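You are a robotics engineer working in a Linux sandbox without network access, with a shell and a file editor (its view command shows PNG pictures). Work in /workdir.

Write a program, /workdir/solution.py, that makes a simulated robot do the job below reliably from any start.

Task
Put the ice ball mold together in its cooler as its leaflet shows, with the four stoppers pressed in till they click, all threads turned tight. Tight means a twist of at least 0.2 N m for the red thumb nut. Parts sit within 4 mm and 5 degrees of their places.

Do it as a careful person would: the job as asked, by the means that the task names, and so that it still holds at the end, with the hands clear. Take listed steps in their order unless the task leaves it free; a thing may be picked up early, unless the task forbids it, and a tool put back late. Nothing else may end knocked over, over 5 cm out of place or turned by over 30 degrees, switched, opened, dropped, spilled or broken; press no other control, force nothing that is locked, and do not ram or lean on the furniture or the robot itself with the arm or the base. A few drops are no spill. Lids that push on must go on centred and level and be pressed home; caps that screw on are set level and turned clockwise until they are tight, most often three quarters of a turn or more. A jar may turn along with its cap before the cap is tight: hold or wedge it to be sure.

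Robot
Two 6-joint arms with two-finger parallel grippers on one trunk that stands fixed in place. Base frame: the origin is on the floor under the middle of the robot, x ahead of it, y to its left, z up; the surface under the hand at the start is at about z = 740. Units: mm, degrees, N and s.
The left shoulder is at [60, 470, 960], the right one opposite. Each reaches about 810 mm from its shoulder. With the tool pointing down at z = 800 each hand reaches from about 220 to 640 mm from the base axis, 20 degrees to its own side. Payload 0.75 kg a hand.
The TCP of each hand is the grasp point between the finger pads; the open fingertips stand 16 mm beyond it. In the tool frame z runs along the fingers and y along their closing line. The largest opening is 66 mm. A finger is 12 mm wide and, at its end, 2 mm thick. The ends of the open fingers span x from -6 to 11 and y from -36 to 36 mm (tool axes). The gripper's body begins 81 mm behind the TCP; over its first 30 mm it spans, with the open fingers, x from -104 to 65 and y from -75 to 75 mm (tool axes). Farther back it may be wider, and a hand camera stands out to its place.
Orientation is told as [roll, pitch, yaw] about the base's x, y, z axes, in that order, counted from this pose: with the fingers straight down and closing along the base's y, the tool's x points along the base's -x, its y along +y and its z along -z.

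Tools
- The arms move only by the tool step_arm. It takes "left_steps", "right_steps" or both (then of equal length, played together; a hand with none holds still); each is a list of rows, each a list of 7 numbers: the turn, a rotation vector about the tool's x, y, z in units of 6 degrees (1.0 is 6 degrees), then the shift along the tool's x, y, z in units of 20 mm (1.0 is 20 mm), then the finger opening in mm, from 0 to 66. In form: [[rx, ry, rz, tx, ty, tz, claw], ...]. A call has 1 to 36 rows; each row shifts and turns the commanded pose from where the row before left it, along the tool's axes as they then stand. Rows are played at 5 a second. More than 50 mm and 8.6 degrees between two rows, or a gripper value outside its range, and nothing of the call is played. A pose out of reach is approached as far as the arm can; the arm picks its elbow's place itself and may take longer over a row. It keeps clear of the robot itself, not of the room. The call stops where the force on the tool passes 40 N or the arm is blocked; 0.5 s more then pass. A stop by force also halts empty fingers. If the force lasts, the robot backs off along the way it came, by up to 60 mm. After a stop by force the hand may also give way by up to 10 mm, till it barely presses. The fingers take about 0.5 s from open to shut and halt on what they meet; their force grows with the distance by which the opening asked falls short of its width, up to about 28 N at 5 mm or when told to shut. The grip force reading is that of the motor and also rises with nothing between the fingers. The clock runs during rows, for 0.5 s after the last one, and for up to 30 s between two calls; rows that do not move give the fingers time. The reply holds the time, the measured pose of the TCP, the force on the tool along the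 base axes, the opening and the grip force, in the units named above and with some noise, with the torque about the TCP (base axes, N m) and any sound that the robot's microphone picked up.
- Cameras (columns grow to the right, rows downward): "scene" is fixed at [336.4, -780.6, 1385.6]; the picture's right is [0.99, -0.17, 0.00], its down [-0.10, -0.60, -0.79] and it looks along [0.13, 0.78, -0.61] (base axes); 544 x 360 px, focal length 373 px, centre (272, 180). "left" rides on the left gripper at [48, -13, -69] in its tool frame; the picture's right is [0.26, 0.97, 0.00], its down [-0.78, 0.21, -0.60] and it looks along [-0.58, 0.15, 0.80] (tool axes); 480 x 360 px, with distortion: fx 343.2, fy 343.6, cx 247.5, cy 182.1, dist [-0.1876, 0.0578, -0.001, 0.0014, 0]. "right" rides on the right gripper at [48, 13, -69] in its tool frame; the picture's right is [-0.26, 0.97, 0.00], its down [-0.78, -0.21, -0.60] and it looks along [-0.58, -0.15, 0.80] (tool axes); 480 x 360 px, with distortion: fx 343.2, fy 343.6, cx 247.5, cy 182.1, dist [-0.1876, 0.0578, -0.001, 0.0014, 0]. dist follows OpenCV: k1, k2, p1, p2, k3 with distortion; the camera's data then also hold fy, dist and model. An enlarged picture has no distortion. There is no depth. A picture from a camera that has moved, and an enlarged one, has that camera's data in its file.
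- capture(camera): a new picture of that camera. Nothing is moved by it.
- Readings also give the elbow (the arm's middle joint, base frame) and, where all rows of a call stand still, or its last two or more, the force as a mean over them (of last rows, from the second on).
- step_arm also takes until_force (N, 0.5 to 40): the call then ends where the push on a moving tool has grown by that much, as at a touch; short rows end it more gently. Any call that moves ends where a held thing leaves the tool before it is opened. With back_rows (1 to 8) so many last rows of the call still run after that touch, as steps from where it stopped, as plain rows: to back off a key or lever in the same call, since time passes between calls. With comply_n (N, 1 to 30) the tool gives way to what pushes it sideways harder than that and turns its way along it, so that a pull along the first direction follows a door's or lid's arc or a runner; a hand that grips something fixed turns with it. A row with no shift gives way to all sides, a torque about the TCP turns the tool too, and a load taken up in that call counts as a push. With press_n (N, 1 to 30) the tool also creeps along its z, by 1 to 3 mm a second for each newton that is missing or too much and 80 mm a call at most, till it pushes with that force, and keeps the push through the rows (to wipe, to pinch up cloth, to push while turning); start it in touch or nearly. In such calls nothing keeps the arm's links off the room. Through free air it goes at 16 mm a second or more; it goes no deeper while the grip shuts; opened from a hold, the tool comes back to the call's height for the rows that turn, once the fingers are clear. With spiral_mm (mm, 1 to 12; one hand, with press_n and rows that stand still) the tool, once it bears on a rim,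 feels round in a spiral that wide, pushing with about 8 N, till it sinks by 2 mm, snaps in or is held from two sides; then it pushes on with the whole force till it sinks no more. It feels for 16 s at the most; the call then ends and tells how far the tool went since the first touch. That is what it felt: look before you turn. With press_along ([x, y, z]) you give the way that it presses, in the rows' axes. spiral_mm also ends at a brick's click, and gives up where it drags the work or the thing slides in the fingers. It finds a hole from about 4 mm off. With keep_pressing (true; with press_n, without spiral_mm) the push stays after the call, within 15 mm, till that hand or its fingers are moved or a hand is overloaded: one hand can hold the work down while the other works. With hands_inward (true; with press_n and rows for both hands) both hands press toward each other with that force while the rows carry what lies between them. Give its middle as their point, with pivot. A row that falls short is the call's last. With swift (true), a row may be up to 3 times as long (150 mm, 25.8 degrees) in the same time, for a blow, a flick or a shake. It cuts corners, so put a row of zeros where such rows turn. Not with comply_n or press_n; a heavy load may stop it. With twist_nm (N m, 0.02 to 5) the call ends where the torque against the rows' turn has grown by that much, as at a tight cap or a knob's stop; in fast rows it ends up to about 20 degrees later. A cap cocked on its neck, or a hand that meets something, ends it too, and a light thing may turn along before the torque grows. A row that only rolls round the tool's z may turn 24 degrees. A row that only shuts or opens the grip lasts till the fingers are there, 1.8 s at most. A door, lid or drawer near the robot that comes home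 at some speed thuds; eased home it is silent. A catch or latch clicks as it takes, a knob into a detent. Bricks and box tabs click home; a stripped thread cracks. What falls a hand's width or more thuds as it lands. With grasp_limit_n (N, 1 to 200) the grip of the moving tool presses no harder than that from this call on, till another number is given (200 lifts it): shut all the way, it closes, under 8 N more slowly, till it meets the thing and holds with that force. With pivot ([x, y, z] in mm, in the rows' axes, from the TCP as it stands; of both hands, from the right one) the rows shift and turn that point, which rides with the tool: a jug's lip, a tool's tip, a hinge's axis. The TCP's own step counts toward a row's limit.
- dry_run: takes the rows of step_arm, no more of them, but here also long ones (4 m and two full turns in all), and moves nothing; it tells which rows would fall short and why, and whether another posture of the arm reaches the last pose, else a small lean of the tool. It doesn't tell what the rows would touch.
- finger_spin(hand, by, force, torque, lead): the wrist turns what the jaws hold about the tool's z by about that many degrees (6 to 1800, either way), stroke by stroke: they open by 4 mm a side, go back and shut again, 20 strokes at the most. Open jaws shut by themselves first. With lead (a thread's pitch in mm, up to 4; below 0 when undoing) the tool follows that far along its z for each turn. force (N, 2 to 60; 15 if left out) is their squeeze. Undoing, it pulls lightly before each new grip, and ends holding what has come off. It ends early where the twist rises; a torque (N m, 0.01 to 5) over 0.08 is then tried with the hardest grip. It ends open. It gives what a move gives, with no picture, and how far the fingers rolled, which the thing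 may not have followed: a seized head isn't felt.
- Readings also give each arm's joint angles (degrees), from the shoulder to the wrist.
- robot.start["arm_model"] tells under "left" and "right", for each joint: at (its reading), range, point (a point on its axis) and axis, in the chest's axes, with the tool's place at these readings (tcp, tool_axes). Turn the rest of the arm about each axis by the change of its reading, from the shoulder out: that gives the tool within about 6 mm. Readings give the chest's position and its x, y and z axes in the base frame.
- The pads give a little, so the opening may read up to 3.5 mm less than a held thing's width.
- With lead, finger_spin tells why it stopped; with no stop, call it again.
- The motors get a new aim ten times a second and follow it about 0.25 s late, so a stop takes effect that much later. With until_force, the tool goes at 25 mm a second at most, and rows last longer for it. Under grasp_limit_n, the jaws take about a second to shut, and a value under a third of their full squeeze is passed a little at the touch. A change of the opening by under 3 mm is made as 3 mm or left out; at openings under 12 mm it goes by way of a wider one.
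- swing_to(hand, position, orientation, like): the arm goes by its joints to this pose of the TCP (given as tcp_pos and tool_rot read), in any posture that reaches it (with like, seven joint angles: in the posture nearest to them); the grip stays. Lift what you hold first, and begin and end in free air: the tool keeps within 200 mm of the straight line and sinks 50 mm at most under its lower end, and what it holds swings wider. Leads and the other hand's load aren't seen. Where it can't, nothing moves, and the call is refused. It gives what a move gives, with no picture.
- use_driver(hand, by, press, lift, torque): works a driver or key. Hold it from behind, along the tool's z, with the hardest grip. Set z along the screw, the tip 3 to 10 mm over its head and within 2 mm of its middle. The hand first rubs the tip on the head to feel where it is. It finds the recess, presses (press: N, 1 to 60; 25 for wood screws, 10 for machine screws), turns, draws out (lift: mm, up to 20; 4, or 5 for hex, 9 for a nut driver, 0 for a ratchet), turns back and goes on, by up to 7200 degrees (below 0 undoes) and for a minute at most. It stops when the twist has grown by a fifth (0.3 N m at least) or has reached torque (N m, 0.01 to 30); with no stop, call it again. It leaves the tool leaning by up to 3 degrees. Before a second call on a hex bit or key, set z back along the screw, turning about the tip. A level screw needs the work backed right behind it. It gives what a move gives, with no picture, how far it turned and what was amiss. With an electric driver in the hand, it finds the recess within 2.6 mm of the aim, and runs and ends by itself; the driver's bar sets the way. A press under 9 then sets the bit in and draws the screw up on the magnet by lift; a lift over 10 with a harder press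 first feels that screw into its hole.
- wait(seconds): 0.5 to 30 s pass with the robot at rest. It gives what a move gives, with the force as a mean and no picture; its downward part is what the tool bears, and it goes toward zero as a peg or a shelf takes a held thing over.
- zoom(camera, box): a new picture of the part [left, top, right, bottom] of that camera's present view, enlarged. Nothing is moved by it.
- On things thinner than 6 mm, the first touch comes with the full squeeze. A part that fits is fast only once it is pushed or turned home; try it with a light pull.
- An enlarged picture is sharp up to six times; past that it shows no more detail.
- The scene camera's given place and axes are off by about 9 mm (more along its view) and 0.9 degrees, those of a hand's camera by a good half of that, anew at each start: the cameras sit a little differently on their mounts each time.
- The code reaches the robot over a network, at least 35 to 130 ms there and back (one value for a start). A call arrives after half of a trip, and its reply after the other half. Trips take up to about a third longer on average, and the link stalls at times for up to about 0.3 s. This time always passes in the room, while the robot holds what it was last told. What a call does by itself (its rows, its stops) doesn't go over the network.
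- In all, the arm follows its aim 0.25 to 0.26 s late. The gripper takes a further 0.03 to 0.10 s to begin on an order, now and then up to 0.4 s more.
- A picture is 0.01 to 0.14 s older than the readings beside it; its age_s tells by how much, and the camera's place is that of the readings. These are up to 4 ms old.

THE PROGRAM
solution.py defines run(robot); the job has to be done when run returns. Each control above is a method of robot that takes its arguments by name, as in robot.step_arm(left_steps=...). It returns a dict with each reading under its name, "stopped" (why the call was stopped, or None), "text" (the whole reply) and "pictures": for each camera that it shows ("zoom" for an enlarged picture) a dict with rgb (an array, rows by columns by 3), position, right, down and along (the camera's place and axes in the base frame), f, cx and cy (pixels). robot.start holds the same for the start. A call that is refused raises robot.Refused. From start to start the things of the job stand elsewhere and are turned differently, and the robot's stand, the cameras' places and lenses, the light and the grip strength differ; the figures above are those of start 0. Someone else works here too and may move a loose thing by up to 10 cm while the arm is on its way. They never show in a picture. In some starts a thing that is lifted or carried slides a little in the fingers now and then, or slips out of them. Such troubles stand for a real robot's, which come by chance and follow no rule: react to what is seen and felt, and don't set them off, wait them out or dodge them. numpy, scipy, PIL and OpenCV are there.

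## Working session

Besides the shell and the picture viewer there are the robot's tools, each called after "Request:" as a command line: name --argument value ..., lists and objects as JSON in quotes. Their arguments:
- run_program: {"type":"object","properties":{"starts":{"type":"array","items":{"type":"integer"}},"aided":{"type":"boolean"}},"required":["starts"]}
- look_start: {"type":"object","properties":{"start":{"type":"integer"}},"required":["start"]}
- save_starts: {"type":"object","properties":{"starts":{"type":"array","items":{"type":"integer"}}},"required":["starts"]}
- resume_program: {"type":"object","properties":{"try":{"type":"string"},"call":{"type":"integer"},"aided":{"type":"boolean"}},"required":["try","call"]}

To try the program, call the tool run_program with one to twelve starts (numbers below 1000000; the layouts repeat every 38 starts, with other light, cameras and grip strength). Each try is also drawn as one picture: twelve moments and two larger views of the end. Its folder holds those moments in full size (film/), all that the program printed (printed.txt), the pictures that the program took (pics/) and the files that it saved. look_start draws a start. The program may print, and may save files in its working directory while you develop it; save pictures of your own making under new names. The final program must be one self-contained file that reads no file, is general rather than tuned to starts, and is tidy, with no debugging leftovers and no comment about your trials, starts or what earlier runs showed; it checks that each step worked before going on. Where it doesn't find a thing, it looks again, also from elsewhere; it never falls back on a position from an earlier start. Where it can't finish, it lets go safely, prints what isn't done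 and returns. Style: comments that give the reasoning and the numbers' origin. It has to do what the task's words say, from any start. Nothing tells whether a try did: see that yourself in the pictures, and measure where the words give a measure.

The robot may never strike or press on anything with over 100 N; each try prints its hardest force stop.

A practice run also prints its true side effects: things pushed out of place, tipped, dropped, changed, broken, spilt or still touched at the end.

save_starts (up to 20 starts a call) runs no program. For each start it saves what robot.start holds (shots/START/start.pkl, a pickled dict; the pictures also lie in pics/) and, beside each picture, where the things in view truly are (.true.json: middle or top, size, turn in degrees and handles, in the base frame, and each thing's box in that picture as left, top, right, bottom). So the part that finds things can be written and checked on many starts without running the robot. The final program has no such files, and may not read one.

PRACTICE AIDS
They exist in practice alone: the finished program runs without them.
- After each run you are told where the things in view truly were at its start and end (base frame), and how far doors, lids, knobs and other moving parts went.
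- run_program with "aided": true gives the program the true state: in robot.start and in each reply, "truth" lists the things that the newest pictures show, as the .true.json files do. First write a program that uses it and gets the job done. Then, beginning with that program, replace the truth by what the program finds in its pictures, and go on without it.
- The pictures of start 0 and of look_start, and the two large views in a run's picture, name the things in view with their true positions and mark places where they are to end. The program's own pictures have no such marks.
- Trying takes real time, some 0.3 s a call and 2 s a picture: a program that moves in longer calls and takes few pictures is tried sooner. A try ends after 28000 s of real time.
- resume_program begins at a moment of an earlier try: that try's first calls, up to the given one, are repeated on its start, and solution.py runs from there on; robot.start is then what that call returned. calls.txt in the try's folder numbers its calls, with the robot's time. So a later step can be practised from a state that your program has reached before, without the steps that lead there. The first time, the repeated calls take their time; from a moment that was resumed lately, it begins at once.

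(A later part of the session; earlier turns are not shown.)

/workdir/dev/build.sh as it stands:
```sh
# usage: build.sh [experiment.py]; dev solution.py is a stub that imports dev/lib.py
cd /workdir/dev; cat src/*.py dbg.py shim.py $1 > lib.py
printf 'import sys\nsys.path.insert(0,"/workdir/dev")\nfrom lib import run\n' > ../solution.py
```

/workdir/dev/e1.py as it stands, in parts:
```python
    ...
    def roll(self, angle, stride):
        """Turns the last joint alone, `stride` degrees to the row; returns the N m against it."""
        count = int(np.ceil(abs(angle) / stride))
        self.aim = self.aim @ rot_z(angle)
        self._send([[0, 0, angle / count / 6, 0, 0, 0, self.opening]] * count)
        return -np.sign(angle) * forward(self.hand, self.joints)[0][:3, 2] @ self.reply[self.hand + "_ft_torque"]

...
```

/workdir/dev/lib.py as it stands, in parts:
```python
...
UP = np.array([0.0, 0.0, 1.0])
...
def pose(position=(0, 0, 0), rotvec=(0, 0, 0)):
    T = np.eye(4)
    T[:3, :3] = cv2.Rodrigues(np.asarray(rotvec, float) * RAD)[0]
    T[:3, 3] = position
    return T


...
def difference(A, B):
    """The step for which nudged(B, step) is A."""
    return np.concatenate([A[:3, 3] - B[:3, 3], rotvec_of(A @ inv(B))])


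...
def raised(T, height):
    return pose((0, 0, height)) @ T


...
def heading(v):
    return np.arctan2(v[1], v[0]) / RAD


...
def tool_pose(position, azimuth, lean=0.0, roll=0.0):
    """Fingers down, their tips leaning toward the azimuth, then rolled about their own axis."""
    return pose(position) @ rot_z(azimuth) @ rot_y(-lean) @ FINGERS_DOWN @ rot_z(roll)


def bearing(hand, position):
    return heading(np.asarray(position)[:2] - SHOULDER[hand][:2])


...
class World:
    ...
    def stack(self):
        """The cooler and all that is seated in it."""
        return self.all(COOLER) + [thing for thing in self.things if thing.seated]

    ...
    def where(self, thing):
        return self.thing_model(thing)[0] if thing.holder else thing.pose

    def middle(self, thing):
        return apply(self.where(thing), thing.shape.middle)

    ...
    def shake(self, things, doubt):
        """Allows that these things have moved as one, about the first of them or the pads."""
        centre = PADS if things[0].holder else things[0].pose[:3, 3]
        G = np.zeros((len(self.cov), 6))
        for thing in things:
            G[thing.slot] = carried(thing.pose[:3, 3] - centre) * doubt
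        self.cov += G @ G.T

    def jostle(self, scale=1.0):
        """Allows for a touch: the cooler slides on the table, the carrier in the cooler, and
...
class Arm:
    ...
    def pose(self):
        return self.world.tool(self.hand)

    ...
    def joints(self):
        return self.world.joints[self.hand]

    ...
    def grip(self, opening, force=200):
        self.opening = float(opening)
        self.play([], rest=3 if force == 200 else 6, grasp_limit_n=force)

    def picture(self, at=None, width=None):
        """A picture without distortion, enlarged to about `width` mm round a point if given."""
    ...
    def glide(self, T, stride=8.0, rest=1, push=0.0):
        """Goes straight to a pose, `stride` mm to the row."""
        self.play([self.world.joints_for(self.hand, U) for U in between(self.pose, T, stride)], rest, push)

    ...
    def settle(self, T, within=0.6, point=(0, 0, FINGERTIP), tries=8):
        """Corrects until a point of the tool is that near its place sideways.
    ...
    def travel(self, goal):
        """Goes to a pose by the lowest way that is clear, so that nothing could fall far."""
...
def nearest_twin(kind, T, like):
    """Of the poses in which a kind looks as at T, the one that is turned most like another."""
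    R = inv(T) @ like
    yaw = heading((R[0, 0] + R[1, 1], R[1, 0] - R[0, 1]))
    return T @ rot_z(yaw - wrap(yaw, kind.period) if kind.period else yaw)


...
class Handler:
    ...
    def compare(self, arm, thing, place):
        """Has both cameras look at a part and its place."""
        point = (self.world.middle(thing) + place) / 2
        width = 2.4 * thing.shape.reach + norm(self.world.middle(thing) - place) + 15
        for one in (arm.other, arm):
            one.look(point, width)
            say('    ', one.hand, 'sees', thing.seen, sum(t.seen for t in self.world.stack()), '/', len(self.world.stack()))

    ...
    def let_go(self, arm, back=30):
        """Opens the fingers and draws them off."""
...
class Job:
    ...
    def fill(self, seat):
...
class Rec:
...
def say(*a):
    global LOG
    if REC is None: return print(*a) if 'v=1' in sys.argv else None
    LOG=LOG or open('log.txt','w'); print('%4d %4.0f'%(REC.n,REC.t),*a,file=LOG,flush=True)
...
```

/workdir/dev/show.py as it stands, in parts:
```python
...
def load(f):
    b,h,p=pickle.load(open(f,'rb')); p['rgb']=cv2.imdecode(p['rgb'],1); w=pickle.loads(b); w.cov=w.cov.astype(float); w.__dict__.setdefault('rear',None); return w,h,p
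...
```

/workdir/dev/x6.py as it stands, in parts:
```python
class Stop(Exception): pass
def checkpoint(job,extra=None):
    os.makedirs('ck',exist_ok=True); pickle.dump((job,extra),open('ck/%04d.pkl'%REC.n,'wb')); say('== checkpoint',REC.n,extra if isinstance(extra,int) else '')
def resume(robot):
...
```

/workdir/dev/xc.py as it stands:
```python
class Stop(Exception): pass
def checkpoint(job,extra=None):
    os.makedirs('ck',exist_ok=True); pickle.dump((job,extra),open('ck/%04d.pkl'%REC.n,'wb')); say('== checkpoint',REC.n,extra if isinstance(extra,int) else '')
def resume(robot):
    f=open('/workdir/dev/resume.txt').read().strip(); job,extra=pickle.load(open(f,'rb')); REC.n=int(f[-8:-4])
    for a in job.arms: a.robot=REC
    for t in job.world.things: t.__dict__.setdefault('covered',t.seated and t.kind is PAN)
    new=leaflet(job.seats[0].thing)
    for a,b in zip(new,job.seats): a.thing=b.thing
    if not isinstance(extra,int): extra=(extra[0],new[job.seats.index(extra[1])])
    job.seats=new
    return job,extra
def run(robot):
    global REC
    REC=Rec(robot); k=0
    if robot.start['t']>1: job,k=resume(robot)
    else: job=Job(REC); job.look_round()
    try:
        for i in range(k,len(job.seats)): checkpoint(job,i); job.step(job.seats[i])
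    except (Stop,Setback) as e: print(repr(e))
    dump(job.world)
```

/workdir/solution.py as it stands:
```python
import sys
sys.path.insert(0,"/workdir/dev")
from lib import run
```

```bash
cd /workdir && cut -c1-200 runs/025_start1/log.txt | grep -v "sees\|miss" | head -150
```

```text
 410    0 == checkpoint 410 12
 410    0 plan thumb nut left 1.1 [557.01 221.19 747.68] lean 0 0
 419  630    took thumb nut gap 24.4 [-0.45 -0.13 -1.28 -0.12  0.03  0.05]
 421  632    load thumb nut True gap 24.4 [-0.66 -0.13  0.26  0.65 -1.03  0.01]
 423  636    load thumb nut True gap 24.4 [-0.09 -0.02  0.12 -0.   -0.25  0.02]
 435  646    above [-0.08 -0.47 -1.03 -0.01 -0.04 -0.23]
 436  647    down 12.1 0 [-0.63 -0.61  1.68 -0.13 -0.    0.11]
 437  648    down 9.0 0 [-0.18 -0.58 -0.29 -0.02  0.06  0.12]
 438  649    down 9.0 3 [-0.13  0.35 -2.02  0.15 -0.    0.02]
 439  650 down 7 3 [-0.23  0.07  5.81  0.17  0.01 -0.  ]
 440  651 down 5 3 [-0.11 -0.06  5.69  0.13 -0.02  0.  ]
 444  654 rests [-0.39  0.07  6.01  0.03  0.47 -0.  ] cooler [341.34  62.99] -0.7
 447  658 rests [-0.26  0.25  5.87  0.1   0.36 -0.  ] cooler [341.38  62.93] -0.7
 452  664 at [ 0.5  -0.26 -1.31 -0.02 -0.13  0.08] [ -48.6    40.76   63.32   -3.8    76.74 -150.92]
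 453  667 gap 25.4 9.1
 454  669   tq 0.059 -0.57 25.4 [-0.16  0.69 -0.33] [5.6, -6.7, -0.6]
 455  671   tq 0.028 -0.02 25.4 [ 0.37  0.33 -0.84] [5.7, -6.1, 0.3]
 457  676   back 0.023
 459  676 spun [-0.2   0.17  5.12  0.07  0.21 -0.  ] cooler [341.35  63.03] -0.8
 460  678 at [ 0.48 -0.05 -0.23 -0.1  -0.3   0.07] [ -48.62   40.57   63.59   -3.72   76.51 -150.93]
 461  680 gap 25.2 8.6
 462  682   tq 0.058 -0.51 25.2 [-0.83  2.37 -0.22] [-5.3, 4.5, 1.7]
 463  684   tq 0.059 -0.31 25.2 [ 1.51  2.25 -0.62] [-8.4, 9.2, -0.2]
 465  689   back -0.011
 467  689 spun [-0.12  0.04  4.32 -0.07 -0.1   0.  ] cooler [341.34  63.44] -1.0
 470  693 at [ 0.16 -0.07 -0.2  -0.02 -0.04 -0.  ] [ -48.58   40.71   63.5    -3.88   76.69 -150.81]
 471  695 gap 25.4 8.9
 472  697   tq 0.045 -0.31 25.4 [ 0.    0.33 -0.42] [2.4, -5.0, -0.9]
 473  699   tq 0.018 -0.3 25.4 [-0.25  0.35 -0.62] [6.0, -7.1, 0.4]
 475  704   back 0.027
 477  704 spun [-0.1  -0.02  3.51 -0.14 -0.13 -0.  ] cooler [341.    63.99] -1.1
 479  706 at [ 0.1  -0.24 -0.28  0.06 -0.19  0.11] [ -48.66   40.64   63.81   -3.71   76.41 -151.04]
 480  709 gap 25.4 8.8
 481  711   tq 0.077 -0.62 25.4 [-0.28  0.27 -0.23] [4.5, -4.9, -1.1]
 482  713   tq 0.052 -0.17 25.4 [0.41 0.2  0.58] [-3.3, 5.2, -0.6]
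 484  718   back -0.004
 486  718 spun [ 0.08  0.06  2.71 -0.18 -0.13 -0.  ] cooler [340.84  63.81] -1.4
 489  721 at [-0.44 -0.29  0.7  -0.03 -0.03 -0.18] [ -48.69   40.64   63.74   -3.88   76.52 -150.71]
 490  724 gap 25.4 9.2
 491  726   tq 0.057 -0.89 25.4 [-0.41  0.29 -0.03] [-1.7, 1.0, 1.3]
 492  728   tq 0.037 0.22 25.4 [-0.41  0.71 -0.47] [1.6, -1.9, 2.1]
 494  733   back 0.039
 496  733 spun [-0.01 -0.05  2.06 -0.18 -0.06  0.  ] cooler [340.88  64.18] -1.3
 500  737 at [ 0.07 -0.47  0.39 -0.13  0.02 -0.11] [ -48.61   40.72   63.82   -4.     76.31 -150.7 ]
 501  740 gap 25.4 8.8
 502  742   tq 0.039 -0.58 25.4 [-0.25  0.08 -0.27] [-1.4, 0.0, 1.0]
 503  744   tq 0.041 0.18 25.4 [-0.34  0.   -0.58] [3.5, -4.7, 0.3]
 505  748   back 0.043
 507  748 spun [-0.03 -0.06  1.21 -0.15  0.24  0.  ] cooler [340.83  64.33] -1.3
 510  752 at [-0.27 -0.47 -0.49 -0.16  0.01 -0.  ] [ -48.62   40.7    64.21   -4.01   75.91 -150.82]
 512  754   a 12 -0.37 0.072 [0.26, 0.18, 0.05] 24.8 33.5
 513  755   a 24 -0.3 0.016 [-0.11, -0.22, 0.03] 24.8 32.7
 514  756   a 36 -0.28 0.051 [-0.27, -0.37, 0.08] 24.8 32.9
 515  758   a 48 -0.2 0.051 [-0.31, -0.29, 0.08] 24.8 32.7
 516  758   a 60 -0.38 0.073 [-0.07, -0.09, 0.08] 24.8 33.1
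 517  760   a 72 -0.09 0.034 [-0.06, -0.07, 0.04] 24.8 33.0
 518  761   a 84 -0.1 0.036 [-0.24, -0.28, 0.06] 24.8 32.7
 519  762   a 96 -0.2 0.037 [0.26, 0.04, 0.02] 24.8 33.1
 520  763   a 108 -0.38 0.072 [0.06, -0.06, 0.07] 24.8 32.8
 521  764   a 120 -0.28 0.087 [0.13, -0.04, 0.08] 24.8 32.9
 522  765   a 132 -0.11 0.044 [0.34, 0.11, 0.02] 24.8 32.5
 523  766   a 144 -0.3 0.091 [0.19, -0.03, 0.08] 24.8 33.5
 524  767   a 156 -0.42 0.057 [0.02, -0.13, 0.06] 24.8 32.9
 525  768   a 168 -0.29 0.061 [0.19, -0.01, 0.05] 24.8 33.1
 526  769   a 180 -0.31 0.098 [0.28, 0.03, 0.08] 24.8 32.8
 527  770   a 192 -0.3 0.027 [-0.01, -0.07, 0.03] 24.8 32.6
 528  771   a 204 -0.5 0.038 [0.15, -0.03, 0.03] 24.8 33.1
 529  772   a 216 -0.4 0.05 [0.16, 0.03, 0.04] 24.8 33.4
 530  773   a 228 -0.6 0.057 [-0.12, -0.18, 0.07] 24.8 33.1
 531  774   a 240 -0.5 0.042 [0.2, 0.02, 0.03] 24.8 33.3
 532  776   a 252 -0.3 0.059 [0.0, -0.02, 0.06] 24.8 33.2
 533  777   a 264 -0.39 0.031 [0.38, 0.29, 0.0] 24.8 33.3
 534  778   a 276 -0.3 0.033 [-0.04, -0.16, 0.04] 24.8 32.9
 535  779   a 288 -0.5 0.042 [0.04, -0.01, 0.04] 24.8 33.3
 536  780   a 300 -0.48 0.026 [0.41, 0.09, 0.0] 24.8 33.3
 539  781 tight [ 0.25  0.06  0.59  0.02 -0.33  0.  ] cooler [340.93  64.43] -1.2
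 542  785 spun [-0.07  0.02  0.2  -0.02  0.01  0.  ] cooler [340.9   64.36] -1.2
 545  788 at [ 0.1   0.66  0.44  0.14 -0.02  0.35] [ -48.57   40.7    64.21   -3.78   76.11 -151.2 ]
 547  791   a 12 -0.39 0.043 [0.12, 0.19, 0.03] 24.8 33.3
 548  792   a 24 -0.49 0.049 [-0.04, 0.03, 0.05] 24.8 33.2
 549  793   a 36 -0.92 0.051 [-0.1, -0.09, 0.06] 24.8 33.8
 550  794   a 48 -0.69 0.054 [0.05, 0.05, 0.05] 24.8 32.8
 551  795   a 60 -1.0 0.124 [0.03, 0.07, 0.12] 24.8 32.7
 552  796   a 62 -1.0 0.149 [-0.42, -0.21, 0.18] 24.8 33.2
 553  797   a 64 -0.62 0.075 [0.14, 0.22, 0.06] 24.8 33.2
 554  798   a 76 -0.7 0.035 [-0.17, -0.15, 0.05] 24.8 33.0
 555  799   a 88 -0.81 0.083 [-0.12, -0.01, 0.09] 24.8 32.8
 556  800   a 100 -1.42 0.193 [-0.06, -0.09, 0.2] 24.8 33.1
 557  801   a 102 -1.22 0.168 [-0.43, -0.21, 0.2] 24.8 33.2
 558  802   a 104 -1.29 0.16 [-0.39, -0.22, 0.19] 24.8 33.1
 559  803   a 106 -1.39 0.172 [-0.37, -0.21, 0.2] 24.8 33.3
 560  804   a 108 -1.29 0.201 [-0.4, -0.17, 0.23] 24.8 32.7
 561  804   a 110 -1.59 0.192 [-0.39, -0.16, 0.22] 24.8 32.8
 562  805   a 112 -1.39 0.192 [-0.39, -0.17, 0.22] 24.8 33.3
 563  806   a 114 -1.4 0.189 [0.23, 0.2, 0.17] 24.8 33.0
 564  807   a 116 -1.6 0.214 [-0.34, -0.18, 0.24] 24.8 33.2
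 565  808   a 118 -1.72 0.217 [-0.31, -0.15, 0.24] 24.8 33.2
 566  809   a 120 -1.4 0.138 [-0.32, -0.12, 0.16] 24.8 33.0
 567  810   a 122 -1.4 0.181 [-0.41, -0.16, 0.21] 24.8 32.9
 568  811   a 124 -1.5 0.194 [-0.37, -0.12, 0.22] 24.8 32.9
 569  811   a 126 -1.5 0.221 [-0.43, -0.13, 0.25] 24.8 33.2
 570  812   a 128 -0.32 0.051 [0.3, 0.12, 0.03] 24.8 33.1
 571  813   a 140 -0.7 -0.001 [-0.02, 0.0, 0.0] 24.8 33.1
 572  814   a 152 -0.92 0.089 [-0.15, -0.08, 0.1] 24.8 32.7
 573  815   a 164 -1.32 0.163 [-0.25, -0.08, 0.18] 24.8 32.8
 574  816   a 166 -1.7 0.256 [-0.34, -0.12, 0.28] 24.8 32.6
 575  817   a 168 -1.81 0.229 [0.26, 0.16, 0.21] 24.8 33.2
 576  818   a 170 -1.82 0.23 [0.25, 0.2, 0.21] 24.8 32.9
 577  819   a 172 -2.0 0.31 [-0.24, -0.18, 0.33] 24.8 33.3
 578  820   a 174 -2.1 0.252 [0.13, 0.17, 0.24] 24.8 33.0
 579  821   a 176 -1.9 0.258 [0.07, 0.14, 0.25] 24.8 33.4
 580  821   a 178 -1.4 0.234 [0.16, 0.17, 0.22] 24.8 33.1
 581  822   a 180 -1.48 0.294 [0.12, 0.25, 0.28] 24.8 33.0
 584  824 tight [ 0.61 -2.59 -0.72  0.06  0.42 -0.  ] cooler [341.02  66.11] -1.4
 586  828 == checkpoint 586 13
 586  828 plan thumb nut left 1.1 [556.3  271.28 747.62] lean 0 0
 593  840    took thumb nut gap 24.4 [ 1.53  0.   -1.84 -0.2  -0.31 -0.11]
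 595  842    load thumb nut True gap 24.4 [-0.58  0.01  0.47  0.06 -0.94 -0.  ]
 597  848    load thumb nut True gap 24.4 [-0.01  0.04  0.04 -0.08 -0.04 -0.01]
 609  858    above [ 0.41 -0.4  -0.01 -0.08 -0.15 -0.14]
 610  860    down 12.1 0 [ 0.37 -0.62  1.48  0.01 -0.09 -0.12]
 611  861    down 9.0 0 [ 0.13 -0.16 -0.96  0.2   0.02 -0.12]
 612  862    down 9.0 3 [ 0.    0.2  -1.19  0.25  0.04  0.08]
 613  863 down 7 3 [ 0.09 -0.22  5.93  0.25  0.1   0.  ]
 614  864 down 5 3 [ 0.1  -0.42  5.97  0.21  0.09  0.  ]
 618  867 rests [-0.01 -0.02  5.92  0.36 -0.29 -0.  ] cooler [342.21  62.58] -1.3
 621  872 rests [ 0.05  0.13  5.74  0.25 -0.06  0.  ] cooler [342.34  62.44] -1.2
 623  875 at [ 0.03  0.25 -0.94  0.07 -0.09  0.27] [ -59.99   26.52   88.3    -3.79   66.01 -151.03]
 624  878 gap 25.4 9.3
 625  880   tq 0.037 -0.51 25.4 [ 0.01  0.25 -0.3 ] [4.9, -10.2, 0.6]
 626  882   tq 0.09 -0.02 25.2 [ 0.29  0.51 -0.41] [3.5, -6.3, -0.6]
 628  887   back 0.062
 630  887 spun [-0.3   0.53  5.03  0.13  0.15 -0.  ] cooler [342.36  62.44] -1.2
 631  889 at [-0.   -0.2   0.23 -0.13 -0.11  0.11] [ -59.98   26.33   88.52   -3.89   65.8  -150.81]
 632  892 gap 25.2 8.9
 633  894   tq 0.044 0.01 24.8 [ 0.6   1.   -0.36] [-3.8, 6.9, 1.0]
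 634  896   tq 0.021 -0.13 24.8 [ 0.92  0.43 -0.8 ] [-1.2, 1.4, 0.6]
 636  901   back -0.028
 638  901 spun [-0.25 -0.72  4.32  0.07  0.27  0.  ] cooler [342.36  62.44] -1.2
 640  903 at [0.44 0.14 0.88 0.05 0.01 0.07] [ -60.01   26.65   88.     -3.9    66.22 -150.72]
 641  906 gap 24.8 8.9
 642  908   tq 0.051 -0.51 24.8 [-0.2   0.32 -0.46] [-5.1, 9.1, 1.6]
 643  910   tq 0.009 -0.16 24.8 [ 0.43  0.37 -0.87] [-2.9, 3.3, 0.5]
 645  915   back 0.031
 647  915 spun [-0.39 -0.73  3.47  0.    0.17 -0.  ] cooler [342.36  62.45] -1.2
 651  919 at [-0.19  0.19 -0.53  0.06 -0.    0.19] [ -60.09   26.74   88.3    -3.89   65.83 -150.91]
 652  922 gap 24.8 9.6
 653  924   tq 0.091 -0.53 24.8 [-0.19 -0.15  0.34] [2.6, -3.2, 0.5]
 654  926   tq 0.026 -0.27 24.8 [ 0.38 -0.78  0.59] [3.2, -5.3, -0.6]
 656  930   back 0.008
```

```bash
cd /workdir && cut -c1-160 runs/025_start1/log.txt | grep -v "sees\|miss" | sed -n '165,300p'
```

```text
 678  963 gap 24.8 9.0
 679  965   tq 0.093 -0.81 24.8 [ 0.25  1.46 -0.4 ] [-4.6, 9.0, 0.0]
 680  968   [step_arm] {'stopped': 'stopped in row 7 (left hand): the held thing left the tool; the commanded pose is now the measured one', 'stopped in row 7 (
 680  968 SETBACK the left arm stopped: stopped in row 7 (left hand): the held thing left the tool; the commanded pose is now the measured one
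 683  972 plan thumb nut left 1.1 [280.53  63.4  847.83] lean 0 0
 692  991    took thumb nut gap 24.1 [ 0.22 -0.96 -1.95 -0.2  -0.18 -0.03]
 694  993    load thumb nut True gap 24.1 [ 0.44  0.05  1.3  -0.46  3.02  0.02]
 696  996    load thumb nut True gap 24.4 [ 0.85  0.2   0.74 -0.49  6.52 -0.09]
 711 1007    above [-0.16 -0.26 -0.58  0.1   0.03 -0.36]
 712 1008    down 12.1 0 [ 0.17 -1.57  4.25 -0.24 -0.07 -0.07]
 713 1010    down 12.1 3 [ 0.35 -1.76  4.15 -0.33 -0.13  0.08]
 714 1011    down 12.1 6 [ 0.18 -2.41  3.15 -0.47 -0.18 -0.03]
 731 1025    above [-0.75 -0.4   0.03  0.   -0.02 -0.04]
 732 1027    down 12.1 0 [-0.72 -1.99  4.77 -0.47 -0.37 -0.19]
 733 1028    down 12.1 3 [-0.62 -1.98  4.78 -0.46 -0.36 -0.24]
 734 1029    down 12.1 6 [-0.92 -2.01  4.06 -0.3  -0.26 -0.56]
 749 1042    above [-1.74 -0.73 -0.73  0.02  0.12 -0.23]
 750 1043    down 12.1 0 [-1.22 -2.04  4.25 -0.35 -0.04 -0.5 ]
 751 1045    down 12.1 3 [-1.16 -1.89  4.15 -0.29 -0.11 -0.55]
 752 1046    down 12.1 6 [-1.15 -1.92  4.09 -0.29 -0.12 -0.56]
 765 1057    above [-0.81 -0.22 -0.3  -0.07  0.09  0.02]
 766 1058    down 12.1 0 [-1.35 -1.26  4.66 -0.38 -0.03  0.15]
 767 1060    down 12.1 3 [-1.31 -1.31  4.4  -0.32 -0.11 -0.09]
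 768 1061    down 12.1 6 [-1.03 -1.24  4.26 -0.23 -0.3  -0.29]
 778 1069    above [-0.64 -0.12  0.29  0.06 -0.08  0.1 ]
 779 1071    down 12.1 0 [-0.79 -1.15  4.64 -0.36 -0.34 -0.06]
 780 1072    down 12.1 3 [-0.72 -1.14  4.56 -0.35 -0.35 -0.05]
 781 1073    down 12.1 6 [-0.63 -1.13  4.56 -0.35 -0.35 -0.05]
 782 1074 SETBACK the thumb nut doesn't go into its place
 785 1079 plan thumb nut left 0.6 [275.96  69.31 863.87] lean 1 0
 794 1092    took thumb nut gap 24.1 [-0.75 -0.67 -1.87  0.28  0.04 -0.17]
 796 1093    load thumb nut True gap 24.1 [ 0.29  0.07  1.02 -0.49  4.19  0.02]
 798 1096    load thumb nut True gap 24.1 [ 1.06  0.28  0.92 -0.65  7.8  -0.14]
 812 1108    above [-1.06  0.67 -1.23  0.11  0.32  0.19]
 813 1109    down 12.1 0 [-1.94  0.2   3.62 -0.    0.01 -0.25]
 814 1111    down 12.1 3 [-1.8  -0.22  3.34 -0.08 -0.06 -0.36]
 815 1112    down 12.1 6 [-1.46 -0.58  2.89 -0.13 -0.24 -0.55]
 828 1123    above [-1.19 -0.94  0.49 -0.11 -0.06 -0.17]
 829 1124    down 12.1 0 [-0.53 -1.06  4.47 -0.16 -0.34 -0.86]
 830 1126    down 12.1 3 [-0.38 -0.95  4.28 -0.04 -0.41 -0.91]
 831 1127    down 12.1 6 [-0.54 -0.73  4.04 -0.02 -0.33 -0.85]
 843 1137    above [-1.   -0.82 -0.2  -0.11  0.16 -0.33]
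 844 1139    down 12.1 0 [-0.56 -1.63  4.42 -0.28 -0.41 -0.91]
 845 1140    down 12.1 3 [-0.51 -1.72  3.91 -0.   -0.55 -1.03]
 846 1141    down 12.1 6 [-0.61 -1.9   3.54  0.05 -0.61 -1.13]
 859 1152    above [-0.15 -0.24  0.37 -0.34 -0.    0.45]
 860 1154    down 12.1 0 [ 1.25 -0.75  4.92 -0.2  -0.34  0.  ]
 861 1155    down 12.1 3 [ 1.16 -0.87  4.56  0.01 -0.3  -0.39]
 862 1156    down 12.1 6 [ 1.07 -0.96  4.36  0.14 -0.2  -0.58]
 874 1166    above [-0.1  -0.17 -0.65  0.05  0.13 -0.39]
 875 1168    down 12.1 0 [ 0.2  -0.54  5.5  -0.06 -0.16 -0.45]
 876 1169    down 12.1 3 [ 0.37 -0.88  5.14 -0.   -0.3  -0.76]
 877 1170    down 12.1 6 [ 0.4  -1.32  4.76 -0.05 -0.32 -0.97]
 878 1171 SETBACK the thumb nut doesn't go into its place
 881 1176     cooler [337.63  64.51 739.72] -3.3 0.1
 881 1176     water pan [337.8   64.6  749.75] 176.7 0.0
 881 1176     carrier [337.61  66.41 780.11] 176.8 0.1
 881 1176     clamp plate [337.76  67.7  841.6 ] 176.3 0.2
 881 1176     hood [ 544.15 -304.12  748.16] 0.8 0.1
 881 1176     cup [301.24  33.28 781.13] -17.9 0.1
 881 1176     cup [306.36 101.11 781.08] -3.1 0.1
 881 1176     cup [373.89  99.34 781.15] 86.6 0.1
 881 1176     cup [369.63  30.64 781.21] -93.3 0.1
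 881 1176     dome [301.12  32.83 810.1 ] -18.5 0.2
 881 1176     dome [373.76  99.22 810.08] 86.4 0.1
 881 1176     dome [369.08  30.65 810.16] 26.4 0.1
 881 1176     dome [306.7  101.06 810.05] 27.0 0.0
 881 1176     thumb nut [276.84  69.21 865.2 ] 11.3 0.5
 881 1176     thumb nut [398.86  61.15 845.87] 27.9 0.4
 881 1176     stopper [554.93 361.59 750.24] -1.9 0.2
 881 1176     stopper [555.67 319.47 750.07] 0.9 0.3
 881 1176     stopper [554.52 403.71 750.12] -0.6 0.4
 881 1176     stopper [553.74 445.58 750.52] 1.4 0.3
 881 1176     small board [475.31 334.32 740.  ] 90.5 0.0
 881 1176     large board [ 473.17 -214.1   740.  ] 90.5 0.0
 881 1176     socket [554.34 446.01 748.  ] 0.5 0.0
 881 1176     socket [554.71 404.01 748.  ] 0.5 0.0
 881 1176     socket [555.08 362.01 748.  ] 0.5 0.0
 881 1176     socket [555.44 320.02 748.  ] 0.5 0.0
```

```bash
cd /workdir/dev && export OMP_NUM_THREADS=1 OPENBLAS_NUM_THREADS=1 && python show.py 25 1 541-542 583-584 k=1.5 c=2 raw=1; python - <<'EOF'
import json,glob
f=sorted(glob.glob('/workdir/shots/1/pics/*.true.json'))[0]
d=json.load(open(f)); print(str(d)[:600])
EOF
```

```text
{'time_s': 0.0, 'things': [{'name': 'mold cooler', 'centre': [427.0, 87.0, 768.0], 'size': [170.0, 170.0, 56.0], 'yaw': -89.0, 'tilt': 0, 'foot_top_z': [740.0, 796.0], 'box': [-8, -16, 117, 79]}, {'name': 'water pan', 'centre': [386.0, -117.0, 763.0], 'size': [142.0, 142.0, 30.0], 'yaw': -89.0, 'tilt': 0, 'foot_top_z': [748.0, 778.0]}, {'name': 'mold carrier', 'centre': [550.0, -114.0, 789.0], 'size': [142.0, 142.0, 82.0], 'yaw': -89.0, 'tilt': 0, 'foot_top_z': [748.0, 830.0]}, {'name': 'blue mold cup', 'centre': [388.0, 430.0, 766.0], 'size': [56.0, 56.0, 36.0], 'yaw': -89.0, 'tilt': 0, 'foot
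```

View /workdir/dev/v/a.png

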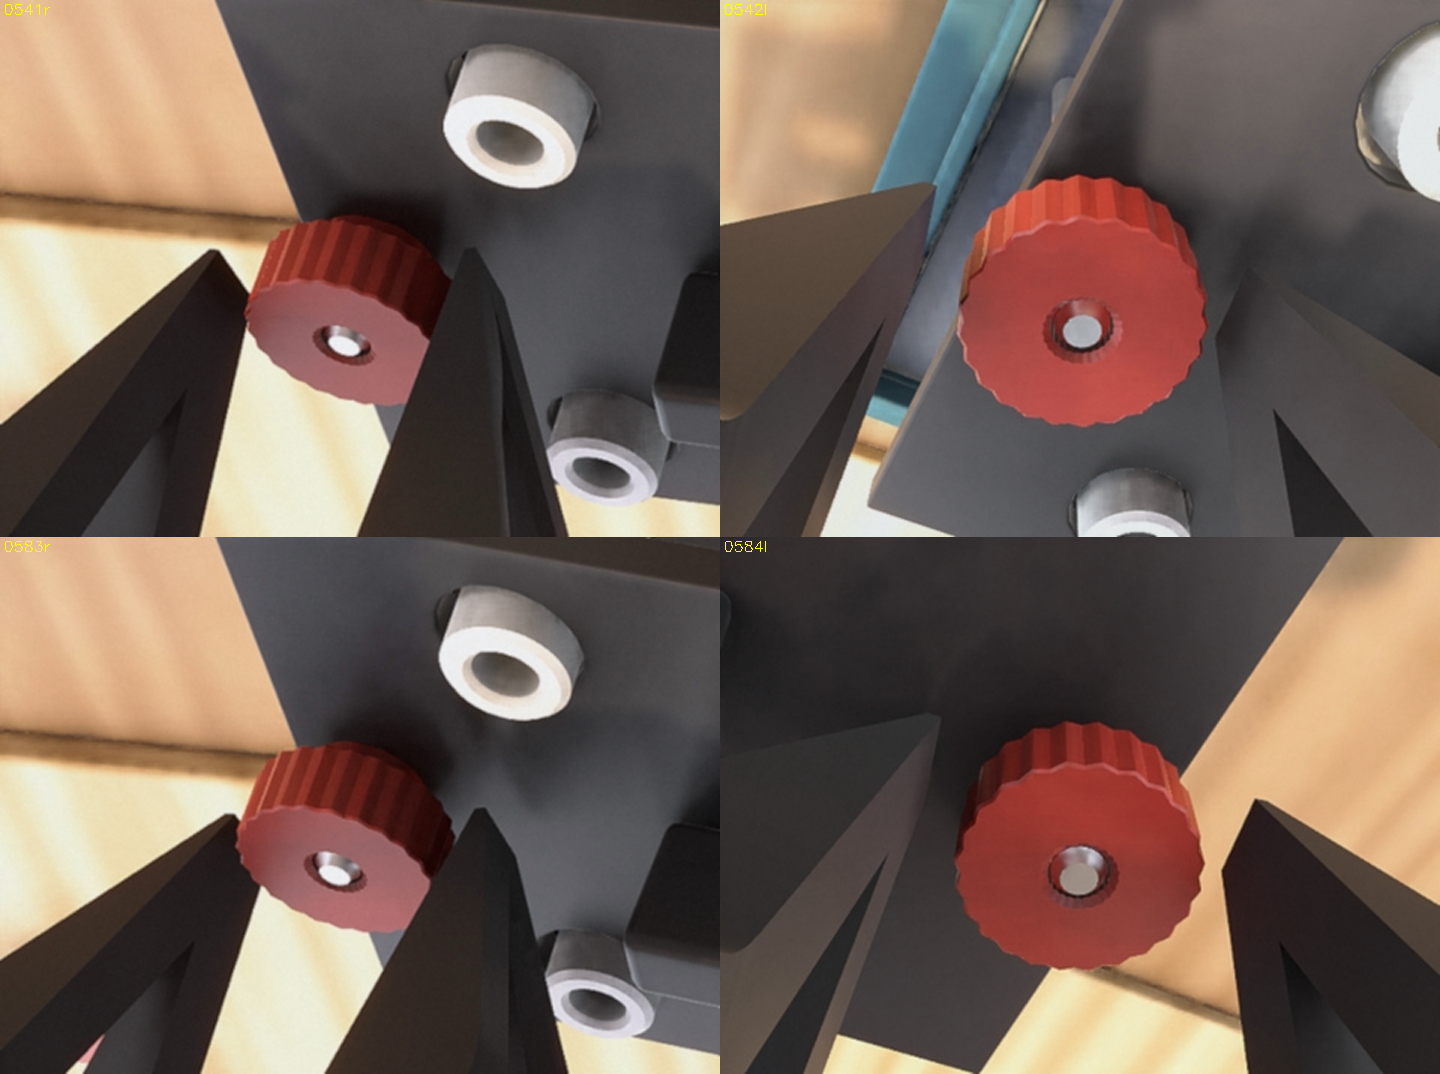

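```bash
cd /workdir/dev && cat xc.py > x6.py; cat >> x6.py <<'EOF'
def tr(arm,t):
    out=[]
    arm.other.picture(arm.world.middle(t),130)
    for x in (REC.truth['things'] if isinstance(REC.truth,dict) else REC.truth):
        if any(n in x['name'] for n in('nut','carrier','mold cooler','plate')) and x['centre'][0]<480: out.append('%s %s y%d t%d'%(x['name'].split()[-1],[int(c) for c in x['centre']],x['yaw'],x['tilt']))
    return ' | '.join(out)
def experiment(job,plan,seat):
    w=job.world; h=job.handler; arm=plan.arm; t=arm.load; K=t.kind; H=arm.hand
    def rel(): return difference(nearest_twin(K,w.where(t),seat.pose()),seat.pose())
    def see(tag,s=1): w.jostle(s); w.shake([t],(.3,.3,1,.3,.3,1)); h.compare(arm,t,seat.pose()[:3,3]); say(tag,rel(),'cooler',w.stack()[0].pose[:2,3],round(heading(w.stack()[0].pose[:,0]),1))
    h.let_go(arm); see('rests')
    P=lambda: tool_pose(t.pose[:3,3]+UP*22,bearing(H,t.pose[:3,3]),0,-150)
    arm.travel(raised(P(),25)); see('rests')
    arm.glide(P(),5)
    while rel()[2]>0.7:
        arm.settle(P(),0.6)
        a=min(300,360*(rel()[2]-.3)); arm.grip(0,8); tq=arm.roll(a,24); say('  tq',round(tq,3),tr(arm,t))
        arm.grip(36); arm.roll(-a,24); see('spun',2)
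    arm.settle(P(),0.6)
    checkpoint(job,((plan,t),seat)); tight(job,plan,t,seat)
def tight(job,plan,t,seat):
    arm=plan.arm; H=arm.hand; say(tr(arm,t))
    for k in range(2):
        arm.grip(0); q0=arm.joints[5]; a=0; T=arm.pose
        while a<295:
            d=8; a+=d; tq=arm.roll(d,4); say('  a',a,round(arm.joints[5]-q0-a,2),round(tq,3),arm.gap,arm.pose[:3,3]-T[:3,3],tr(arm,t))
        arm.grip(36); arm.roll(-a,24); arm.settle(T,.6)
    raise Stop()
_run=run
def run(robot):
    global REC
    REC=Rec(robot); job,k=resume(robot)
    try:
        if isinstance(k,int): job.fill(job.seats[k])
        else: tight(job,*k[0],k[1])
    except (Stop,Setback) as e: print(repr(e))
EOF
sh build.sh x6.py; python -c "import lib"
```

```text
(no output)
```

Request:
resume_program --try "024_start1" --call 410 --aided true

```text
start 1: the program ran to its end; ended at 846 s after 243 calls; force stops 0; side effects: mo nut2 is still touched; picture: runs/026_start1/film.png
truly, at the start (base frame, mm): mold cooler middle [427.0, 87.0, 768.0], turned -89.0 degrees; water pan middle [386.0, -117.0, 763.0], turned -89.0 degrees; mold carrier middle [550.0, -114.0, 789.0], turned -89.0 degrees; blue mold cup middle [388.0, 430.0, 766.0], turned -89.0 degrees; white mold dome middle [468.0, 431.0, 770.0], turned -89.0 degrees; blue mold cup middle [389.0, 363.0, 766.0], turned -89.0 degrees; white mold dome middle [469.0, 364.0, 770.0], turned -89.0 degrees; blue mold cup middle [390.0, 296.0, 766.0], turned -89.0 degrees; white mold dome middle [470.0, 297.0, 770.0], turned -89.0 degrees; blue mold cup middle [392.0, 229.0, 766.0], turned -89.0 degrees; white mold dome middle [472.0, 230.0, 770.0], turned -89.0 degrees; clamp plate middle [369.0, -307.0, 761.0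], turned -89.0 degrees; cooler hood middle [541.0, -304.0, 808.0], turned -89.0 degrees; orange stopper middle [548.0, 444.0, 761.0], turned -89.0 degrees; orange stopper middle [549.0, 402.0, 761.0], turned -89.0 degrees; orange stopper middle [549.0, 360.0, 761.0], turned -89.0 degrees
truly, at the end (base frame, mm): mold cooler middle [342.0, 57.0, 768.0], turned -94.0 degrees; mold carrier middle [342.0, 57.0, 821.0], turned -4.0 degrees; blue mold cup middle [373.0, 21.0, 799.0], turned 52.0 degrees; white mold dome middle [312.0, 93.0, 832.0], turned -6.0 degrees; blue mold cup middle [378.0, 89.0, 799.0], turned -62.0 degrees; white mold dome middle [374.0, 21.0, 832.0], turned 72.0 degrees; blue mold cup middle [311.0, 93.0, 799.0], turned -38.0 degrees; white mold dome middle [378.0, 89.0, 832.0], turned 74.0 degrees; blue mold cup middle [306.0, 25.0, 799.0], turned -166.0 degrees; white mold dome middle [306.0, 25.0, 832.0], turned -122.0 degrees; clamp plate middle [343.0, 58.0, 854.0], turned -4.0 degrees; cooler hood middle [541.0, -304.0, 808.0], turned -89.0 degrees; orange stopper middle [548.0, 444.0, 761.0], turned -89.0 degrees; orange stopper middle [549.0, 402.0, 761.0], turned -89.0 degrees; orange stopper middle [549.0, 360.0, 761.0], turned -89.0 degrees; orange stopper middle [550.0, 318.0, 761.0], turned -89.0 degrees
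Setback('the left arm stopped: stopped in row 2 (left hand): the held thing left the tool; the commanded pose is now the measured one')
```

```bash
cd /workdir && cut -c1-220 runs/026_start1/log.txt | grep -v "sees\|miss" | tail -n +10 | sed 's/cooler \[/c[/; s/carrier \[/k[/; s/, /,/g' | head -90
```

```text
 447  656    down 12.1 0 [ 0.12  0.07 -0.51  0.19  0.09 -0.32]
 448  657    down 9.0 0 [ 0.18 -0.39  0.54 -0.04 -0.02  0.1 ]
 449  658    down 9.0 3 [-0.1  -0.16 -1.37 -0.    0.02 -0.3 ]
 453  661 rests [-0.4   0.05  6.    0.08  0.37 -0.  ] c[341.36  63.04] -0.7
 456  665 rests [-0.26  0.24  5.85  0.2   0.27 -0.  ] c[341.36  62.95] -0.7
 462  675   tq -0.002 c[337,62,768] y-91 t0 | k[338,61,821] y-1 t0 | plate [338,61,854] y-1 t0
 466  680 spun [-0.09  0.25  4.9   0.13  0.19  0.  ] c[341.31  62.98] -0.9
 471  688   tq 0.015 c[337,62,768] y-91 t0 | k[338,61,821] y-1 t0 | plate [339,61,854] y0 t0
 475  693 spun [-0.14  0.27  4.02  0.06  0.17  0.  ] c[341.5   62.75] -0.9
 481  703   tq 0.044 c[337,62,768] y-91 t0 | k[338,62,821] y-1 t0 | plate [339,62,854] y-1 t0
 485  708 spun [-0.1  -0.23  3.62 -0.05  0.12  0.  ] c[341.4   63.77] -1.0
 492  718   tq 0.065 c[338,61,768] y-91 t0 | k[338,61,821] y0 t0 | plate [338,62,854] y0 t0
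 496  722 spun [ 0.01  0.08  2.51 -0.1   0.11 -0.  ] c[341.19  63.38] -0.8
 502  732   tq 0.064 c[338,61,768] y-91 t0 | k[338,61,821] y-1 t0 | plate [339,61,854] y-1 t0
 506  737 spun [ 0.02  0.31  1.48 -0.08  0.12  0.  ] c[341.49  63.16] -1.1
 511  745   tq 0.01 c[338,61,768] y-91 t0 | k[338,61,821] y-1 t0 | plate [338,61,854] y-1 t0
 515  750 spun [ 0.21  0.32  0.72 -0.02  0.16 -0.  ] c[340.88  62.98] -1.2
 518  755   tq 0.053 c[338,61,768] y-91 t0 | k[338,61,821] y-1 t0 | plate [338,61,854] y-1 t0
 522  759 spun [ 0.08  0.24  0.42 -0.01  0.27  0.  ] c[341.1  63. ] -1.3
 523  760 == checkpoint 523 
 524  760 c[338,61,768] y-91 t0 | k[338,61,821] y-1 t0 | plate [338,61,854] y-1 t0
 527  763   a 8 -0.7 0.061 24.8 [ 0.11 -0.16 -0.14] c[338,61,768] y-91 t0 | k[338,61,821] y-1 t0 | plate [338,61,854] y-1 t0
 529  764   a 16 -0.78 0.037 24.8 [-0.09 -0.01 -0.13] c[338,61,768] y-91 t0 | k[338,61,821] y-1 t0 | plate [338,61,854] y-1 t0
 531  765   a 24 -0.98 0.009 24.8 [-0.18  0.06 -0.12] c[338,61,768] y-91 t0 | k[338,61,821] y-1 t0 | plate [338,61,854] y-1 t0
 533  766   a 32 -0.7 0.017 24.8 [-0.16  0.15 -0.26] c[338,61,768] y-91 t0 | k[338,61,821] y-1 t0 | plate [338,61,854] y-1 t0
 535  768   a 40 -0.68 0.077 24.8 [-0.39  0.85 -0.3 ] c[338,61,768] y-91 t0 | k[338,61,821] y-1 t0 | plate [338,62,854] y-1 t0
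 537  769   a 48 -0.9 0.074 24.8 [-0.34  0.91 -0.29] c[338,61,768] y-91 t0 | k[338,61,821] y-1 t0 | plate [338,62,854] y-1 t0
 539  770   a 56 -0.68 0.06 24.8 [-0.28  1.   -0.43] c[338,61,768] y-91 t0 | k[338,61,821] y-1 t0 | plate [338,62,854] y-1 t0
 541  772   a 64 -0.58 -0.009 24.8 [-0.38  1.01 -0.38] c[338,61,768] y-91 t0 | k[338,61,821] y-1 t0 | plate [338,62,854] y-1 t0
 543  773   a 72 -0.97 0.082 24.8 [-0.41  1.08 -0.48] c[338,61,768] y-91 t0 | k[338,62,821] y-1 t0 | plate [338,62,854] y-1 t0
 545  774   a 80 -0.78 0.046 24.8 [-0.39  1.06 -0.48] c[338,61,768] y-91 t0 | k[338,62,821] y-1 t0 | plate [338,62,854] y-1 t0
 547  775   a 88 -0.78 0.031 24.8 [-0.4   1.08 -0.48] c[338,61,768] y-91 t0 | k[338,62,821] y-1 t0 | plate [338,62,854] y-1 t0
 549  776   a 96 -0.79 0.078 24.8 [-0.45  1.14 -0.49] c[338,61,768] y-91 t0 | k[338,62,821] y-1 t0 | plate [338,62,854] y-1 t0
 551  778   a 104 -0.79 0.054 24.8 [-0.84  1.57 -0.22] c[338,61,768] y-91 t0 | k[337,62,821] y-1 t0 | plate [338,62,854] y-1 t0
 553  779   a 112 -0.89 0.061 24.8 [-0.84  1.58 -0.23] c[338,61,768] y-91 t0 | k[337,62,821] y-1 t0 | plate [338,62,854] y-1 t0
 555  780   a 120 -0.78 0.086 24.8 [-0.83  1.66 -0.31] c[338,61,768] y-91 t0 | k[337,62,821] y-1 t0 | plate [338,62,854] y-1 t0
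 557  781   a 128 -0.9 0.081 24.8 [-0.91  1.89 -0.29] c[338,61,768] y-91 t0 | k[337,62,821] y-1 t0 | plate [338,62,854] y-1 t0
 559  782   a 136 -0.78 0.063 24.8 [-1.03  2.07 -0.33] c[338,61,768] y-91 t0 | k[337,62,821] y-1 t0 | plate [337,62,854] y-1 t0
 561  784   a 144 -0.89 0.041 24.8 [-0.92  2.17 -0.42] c[338,61,768] y-91 t0 | k[337,62,821] y-1 t0 | plate [337,62,854] y-1 t0
 563  785   a 152 -0.79 0.064 24.8 [-1.03  2.31 -0.39] c[338,61,768] y-91 t0 | k[337,62,821] y-1 t0 | plate [337,62,854] y0 t0
 565  786   a 160 -0.88 0.054 24.8 [-0.9   2.23 -0.5 ] c[338,61,768] y-91 t0 | k[337,62,821] y-1 t0 | plate [337,62,854] y-1 t0
 567  787   a 168 -0.79 0.043 24.8 [-0.61  1.97 -0.49] c[338,61,768] y-91 t0 | k[337,62,821] y-1 t0 | plate [338,62,854] y-1 t0
 569  788   a 176 -0.79 0.086 24.8 [-0.68  2.04 -0.5 ] c[338,61,768] y-91 t0 | k[337,62,821] y-1 t0 | plate [338,62,854] y-1 t0
 571  790   a 184 -1.08 0.047 24.8 [-0.79  2.35 -0.49] c[338,61,768] y-91 t0 | k[337,62,821] y-1 t0 | plate [338,63,854] y-1 t0
 573  791   a 192 -1.0 0.04 24.8 [-0.56  2.22 -0.59] c[338,61,768] y-91 t0 | k[337,62,821] y-1 t0 | plate [338,63,854] y-1 t0
 575  792   a 200 -0.88 0.131 24.6 [-0.56  2.32 -0.51] c[338,61,768] y-91 t0 | k[337,62,821] y-1 t0 | plate [338,63,854] y-1 t0
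 577  793   a 208 -1.28 0.087 24.6 [-0.56  2.23 -0.58] c[338,61,768] y-91 t0 | k[337,62,821] y-1 t0 | plate [338,63,854] y-1 t0
 579  795   a 216 -0.99 0.106 24.6 [-0.48  2.2  -0.49] c[338,61,768] y-91 t0 | k[337,62,821] y-1 t0 | plate [338,63,854] y-1 t0
 581  796   a 224 -1.19 0.123 24.6 [-0.51  2.32 -0.52] c[338,61,768] y-91 t0 | k[337,62,821] y-1 t0 | plate [338,63,854] y0 t1
 583  797   a 232 -1.29 0.145 24.6 [-0.51  2.24 -0.6 ] c[338,61,768] y-91 t0 | k[337,62,821] y-1 t0 | plate [338,63,855] y0 t1
 585  798   a 240 -1.37 0.136 24.6 [-0.52  2.22 -0.59] c[338,61,768] y-91 t0 | k[337,62,821] y-1 t0 | plate [338,63,855] y0 t1
 587  799   a 248 -1.5 0.225 24.6 [-0.52  2.18 -0.59] c[338,61,768] y-91 t0 | k[337,62,821] y-1 t0 | plate [338,63,855] y0 t1
 589  801   a 256 -1.68 0.166 24.6 [-0.39  2.09 -0.7 ] c[338,61,768] y-91 t0 | k[337,62,821] y-1 t0 | plate [338,63,855] y0 t1
 591  802   a 264 -1.09 0.071 24.6 [-0.4   2.01 -0.7 ] c[338,61,768] y-91 t0 | k[337,62,821] y-1 t0 | plate [338,63,854] y0 t0
 593  803   a 272 -1.79 0.228 24.6 [-0.47  1.99 -0.61] c[338,61,768] y-91 t0 | k[337,62,821] y-1 t0 | plate [338,63,855] y0 t2
 595  804   a 280 -2.19 0.252 24.1 [-0.37  2.   -0.6 ] c[338,61,768] y-91 t0 | k[337,62,821] y-1 t0 | plate [338,63,857] y0 t3
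 597  806   a 288 -2.2 0.272 24.1 [-0.47  1.92 -0.6 ] c[338,61,768] y-91 t0 | k[337,62,821] y-1 t0 | plate [338,63,857] y0 t4
 599  807   a 296 -2.38 0.226 24.1 [-0.74  1.8  -0.32] c[338,61,768] y-91 t0 | k[337,62,821] y-1 t0 | plate [338,63,857] y0 t4
 606  816   a 8 -0.2 0.027 24.4 [-0.17 -0.14 -0.01] c[338,61,768] y-91 t0 | k[337,62,821] y-1 t0 | plate [338,63,854] y0 t0
 608  817   a 16 -0.41 0.073 24.4 [-0.27 -0.13 -0.02] c[338,61,768] y-91 t0 | k[337,62,821] y-1 t0 | plate [338,63,854] y0 t0
 610  818   a 24 -0.91 0.138 24.4 [-0.57 -0.16  0.17] c[338,61,768] y-91 t0 | k[337,62,821] y-1 t0 | plate [338,63,854] y0 t0
 612  820   a 32 -0.3 0.068 24.1 [-1.33  0.13  0.28] c[338,61,768] y-91 t0 | k[337,62,821] y-1 t0 | plate [337,63,854] y0 t0
 614  821   a 40 -1.1 0.212 24.1 [-1.54 -0.03  0.3 ] c[338,61,768] y-91 t0 | k[337,62,821] y-1 t0 | plate [338,63,855] y0 t2
 616  822   a 48 -2.13 0.426 24.4 [-1.35 -1.27  0.25] c[338,61,768] y-91 t0 | k[337,62,821] y-1 t0 | plate [339,63,858] y-1 t5
 618  823   a 56 -0.41 0.029 24.6 [-1.77 -1.79  0.29] c[338,61,768] y-91 t0 | k[338,62,821] y-1 t0 | plate [338,62,855] y-1 t1
 620  825   a 64 -1.5 0.224 24.6 [-1.94 -1.91  0.41] c[338,62,768] y-91 t0 | k[338,62,821] y-1 t0 | plate [339,62,858] y-1 t5
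 622  826   a 72 -0.3 0.07 24.1 [-3.   -2.14  0.2 ] c[338,62,768] y-91 t0 | k[338,62,821] y-2 t0 | plate [338,62,854] y-1 t0
 624  827   a 80 -0.61 0.086 24.1 [-3.09 -1.9   0.1 ] c[338,61,768] y-91 t0 | k[338,61,821] y-2 t0 | plate [338,62,854] y-1 t0
 626  828   a 88 -0.12 0.02 24.1 [-3.15 -1.72  0.02] c[338,61,768] y-91 t0 | k[338,61,821] y-2 t0 | plate [338,62,854] y-1 t1
 628  829   a 96 -0.7 0.16 24.1 [-3.33 -1.14  0.12] c[338,61,768] y-91 t0 | k[338,61,821] y-2 t0 | plate [339,62,854] y-1 t1
 630  831   a 104 -0.71 0.121 24.1 [-3.4  -0.46 -0.09] c[338,61,768] y-91 t0 | k[338,61,821] y-2 t0 | plate [339,62,855] y-1 t2
 632  832   a 112 -0.71 0.114 23.7 [-3.93 -0.09 -0.2 ] c[338,61,768] y-91 t0 | k[338,61,821] y-2 t0 | plate [339,62,854] y-1 t1
 634  833   a 120 -0.29 0.102 23.7 [-3.56  0.41 -0.09] c[338,61,768] y-91 t0 | k[339,61,821] y-2 t0 | plate [339,62,854] y-1 t1
 636  834   a 128 -0.41 0.085 23.7 [-3.25  1.03 -0.02] c[338,61,768] y-91 t0 | k[339,61,821] y-2 t0 | plate [339,62,854] y-1 t1
 638  836   a 136 -0.13 0.067 23.7 [-2.81  1.61  0.03] c[338,61,768] y-91 t0 | k[339,61,821] y-2 t0 | plate [339,62,854] y-1 t1
 640  837   a 144 -1.5 0.264 23.7 [-2.49  2.07  0.  ] c[338,61,768] y-91 t0 | k[339,61,821] y-2 t0 | plate [340,62,855] y-1 t2
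 642  838   a 152 -1.7 0.327 23.7 [-2.1   2.65  0.11] c[339,61,768] y-91 t0 | k[339,61,821] y-2 t0 | plate [340,62,857] y-1 t4
 644  839   a 160 -1.21 0.271 23.3 [-1.48  2.66  0.11] c[339,60,768] y-92 t0 | k[340,60,821] y-2 t0 | plate [341,61,858] y-2 t5
 646  840   a 168 -0.43 0.093 21.6 [-0.95  4.14 -0.03] c[340,60,768] y-92 t0 | k[340,60,821] y-3 t0 | plate [342,60,858] y-2 t5
 648  842   a 176 -1.21 0.238 20.8 [0.72 4.05 0.21] c[341,59,768] y-93 t0 | k[341,59,821] y-3 t0 | plate [343,59,858] y-3 t5
 650  843   a 184 -1.1 0.165 18.7 [2.07 5.41 0.41] c[341,59,768] y-93 t0 | k[342,58,821] y-3 t0 | plate [344,59,858] y-3 t6
 652  844   a 192 -1.32 0.188 18.1 [3.6  6.07 0.55] c[341,59,768] y-93 t0 | k[342,58,821] y-3 t0 | plate [343,59,858] y-3 t5
 653  846   [step_arm] {'stopped': 'stopped in row 2 (left hand): the held thing left the tool; the commanded pose is now the measured one','stopped in row 2 (left hand)': 'the held thing left the tool; the commanded po
```

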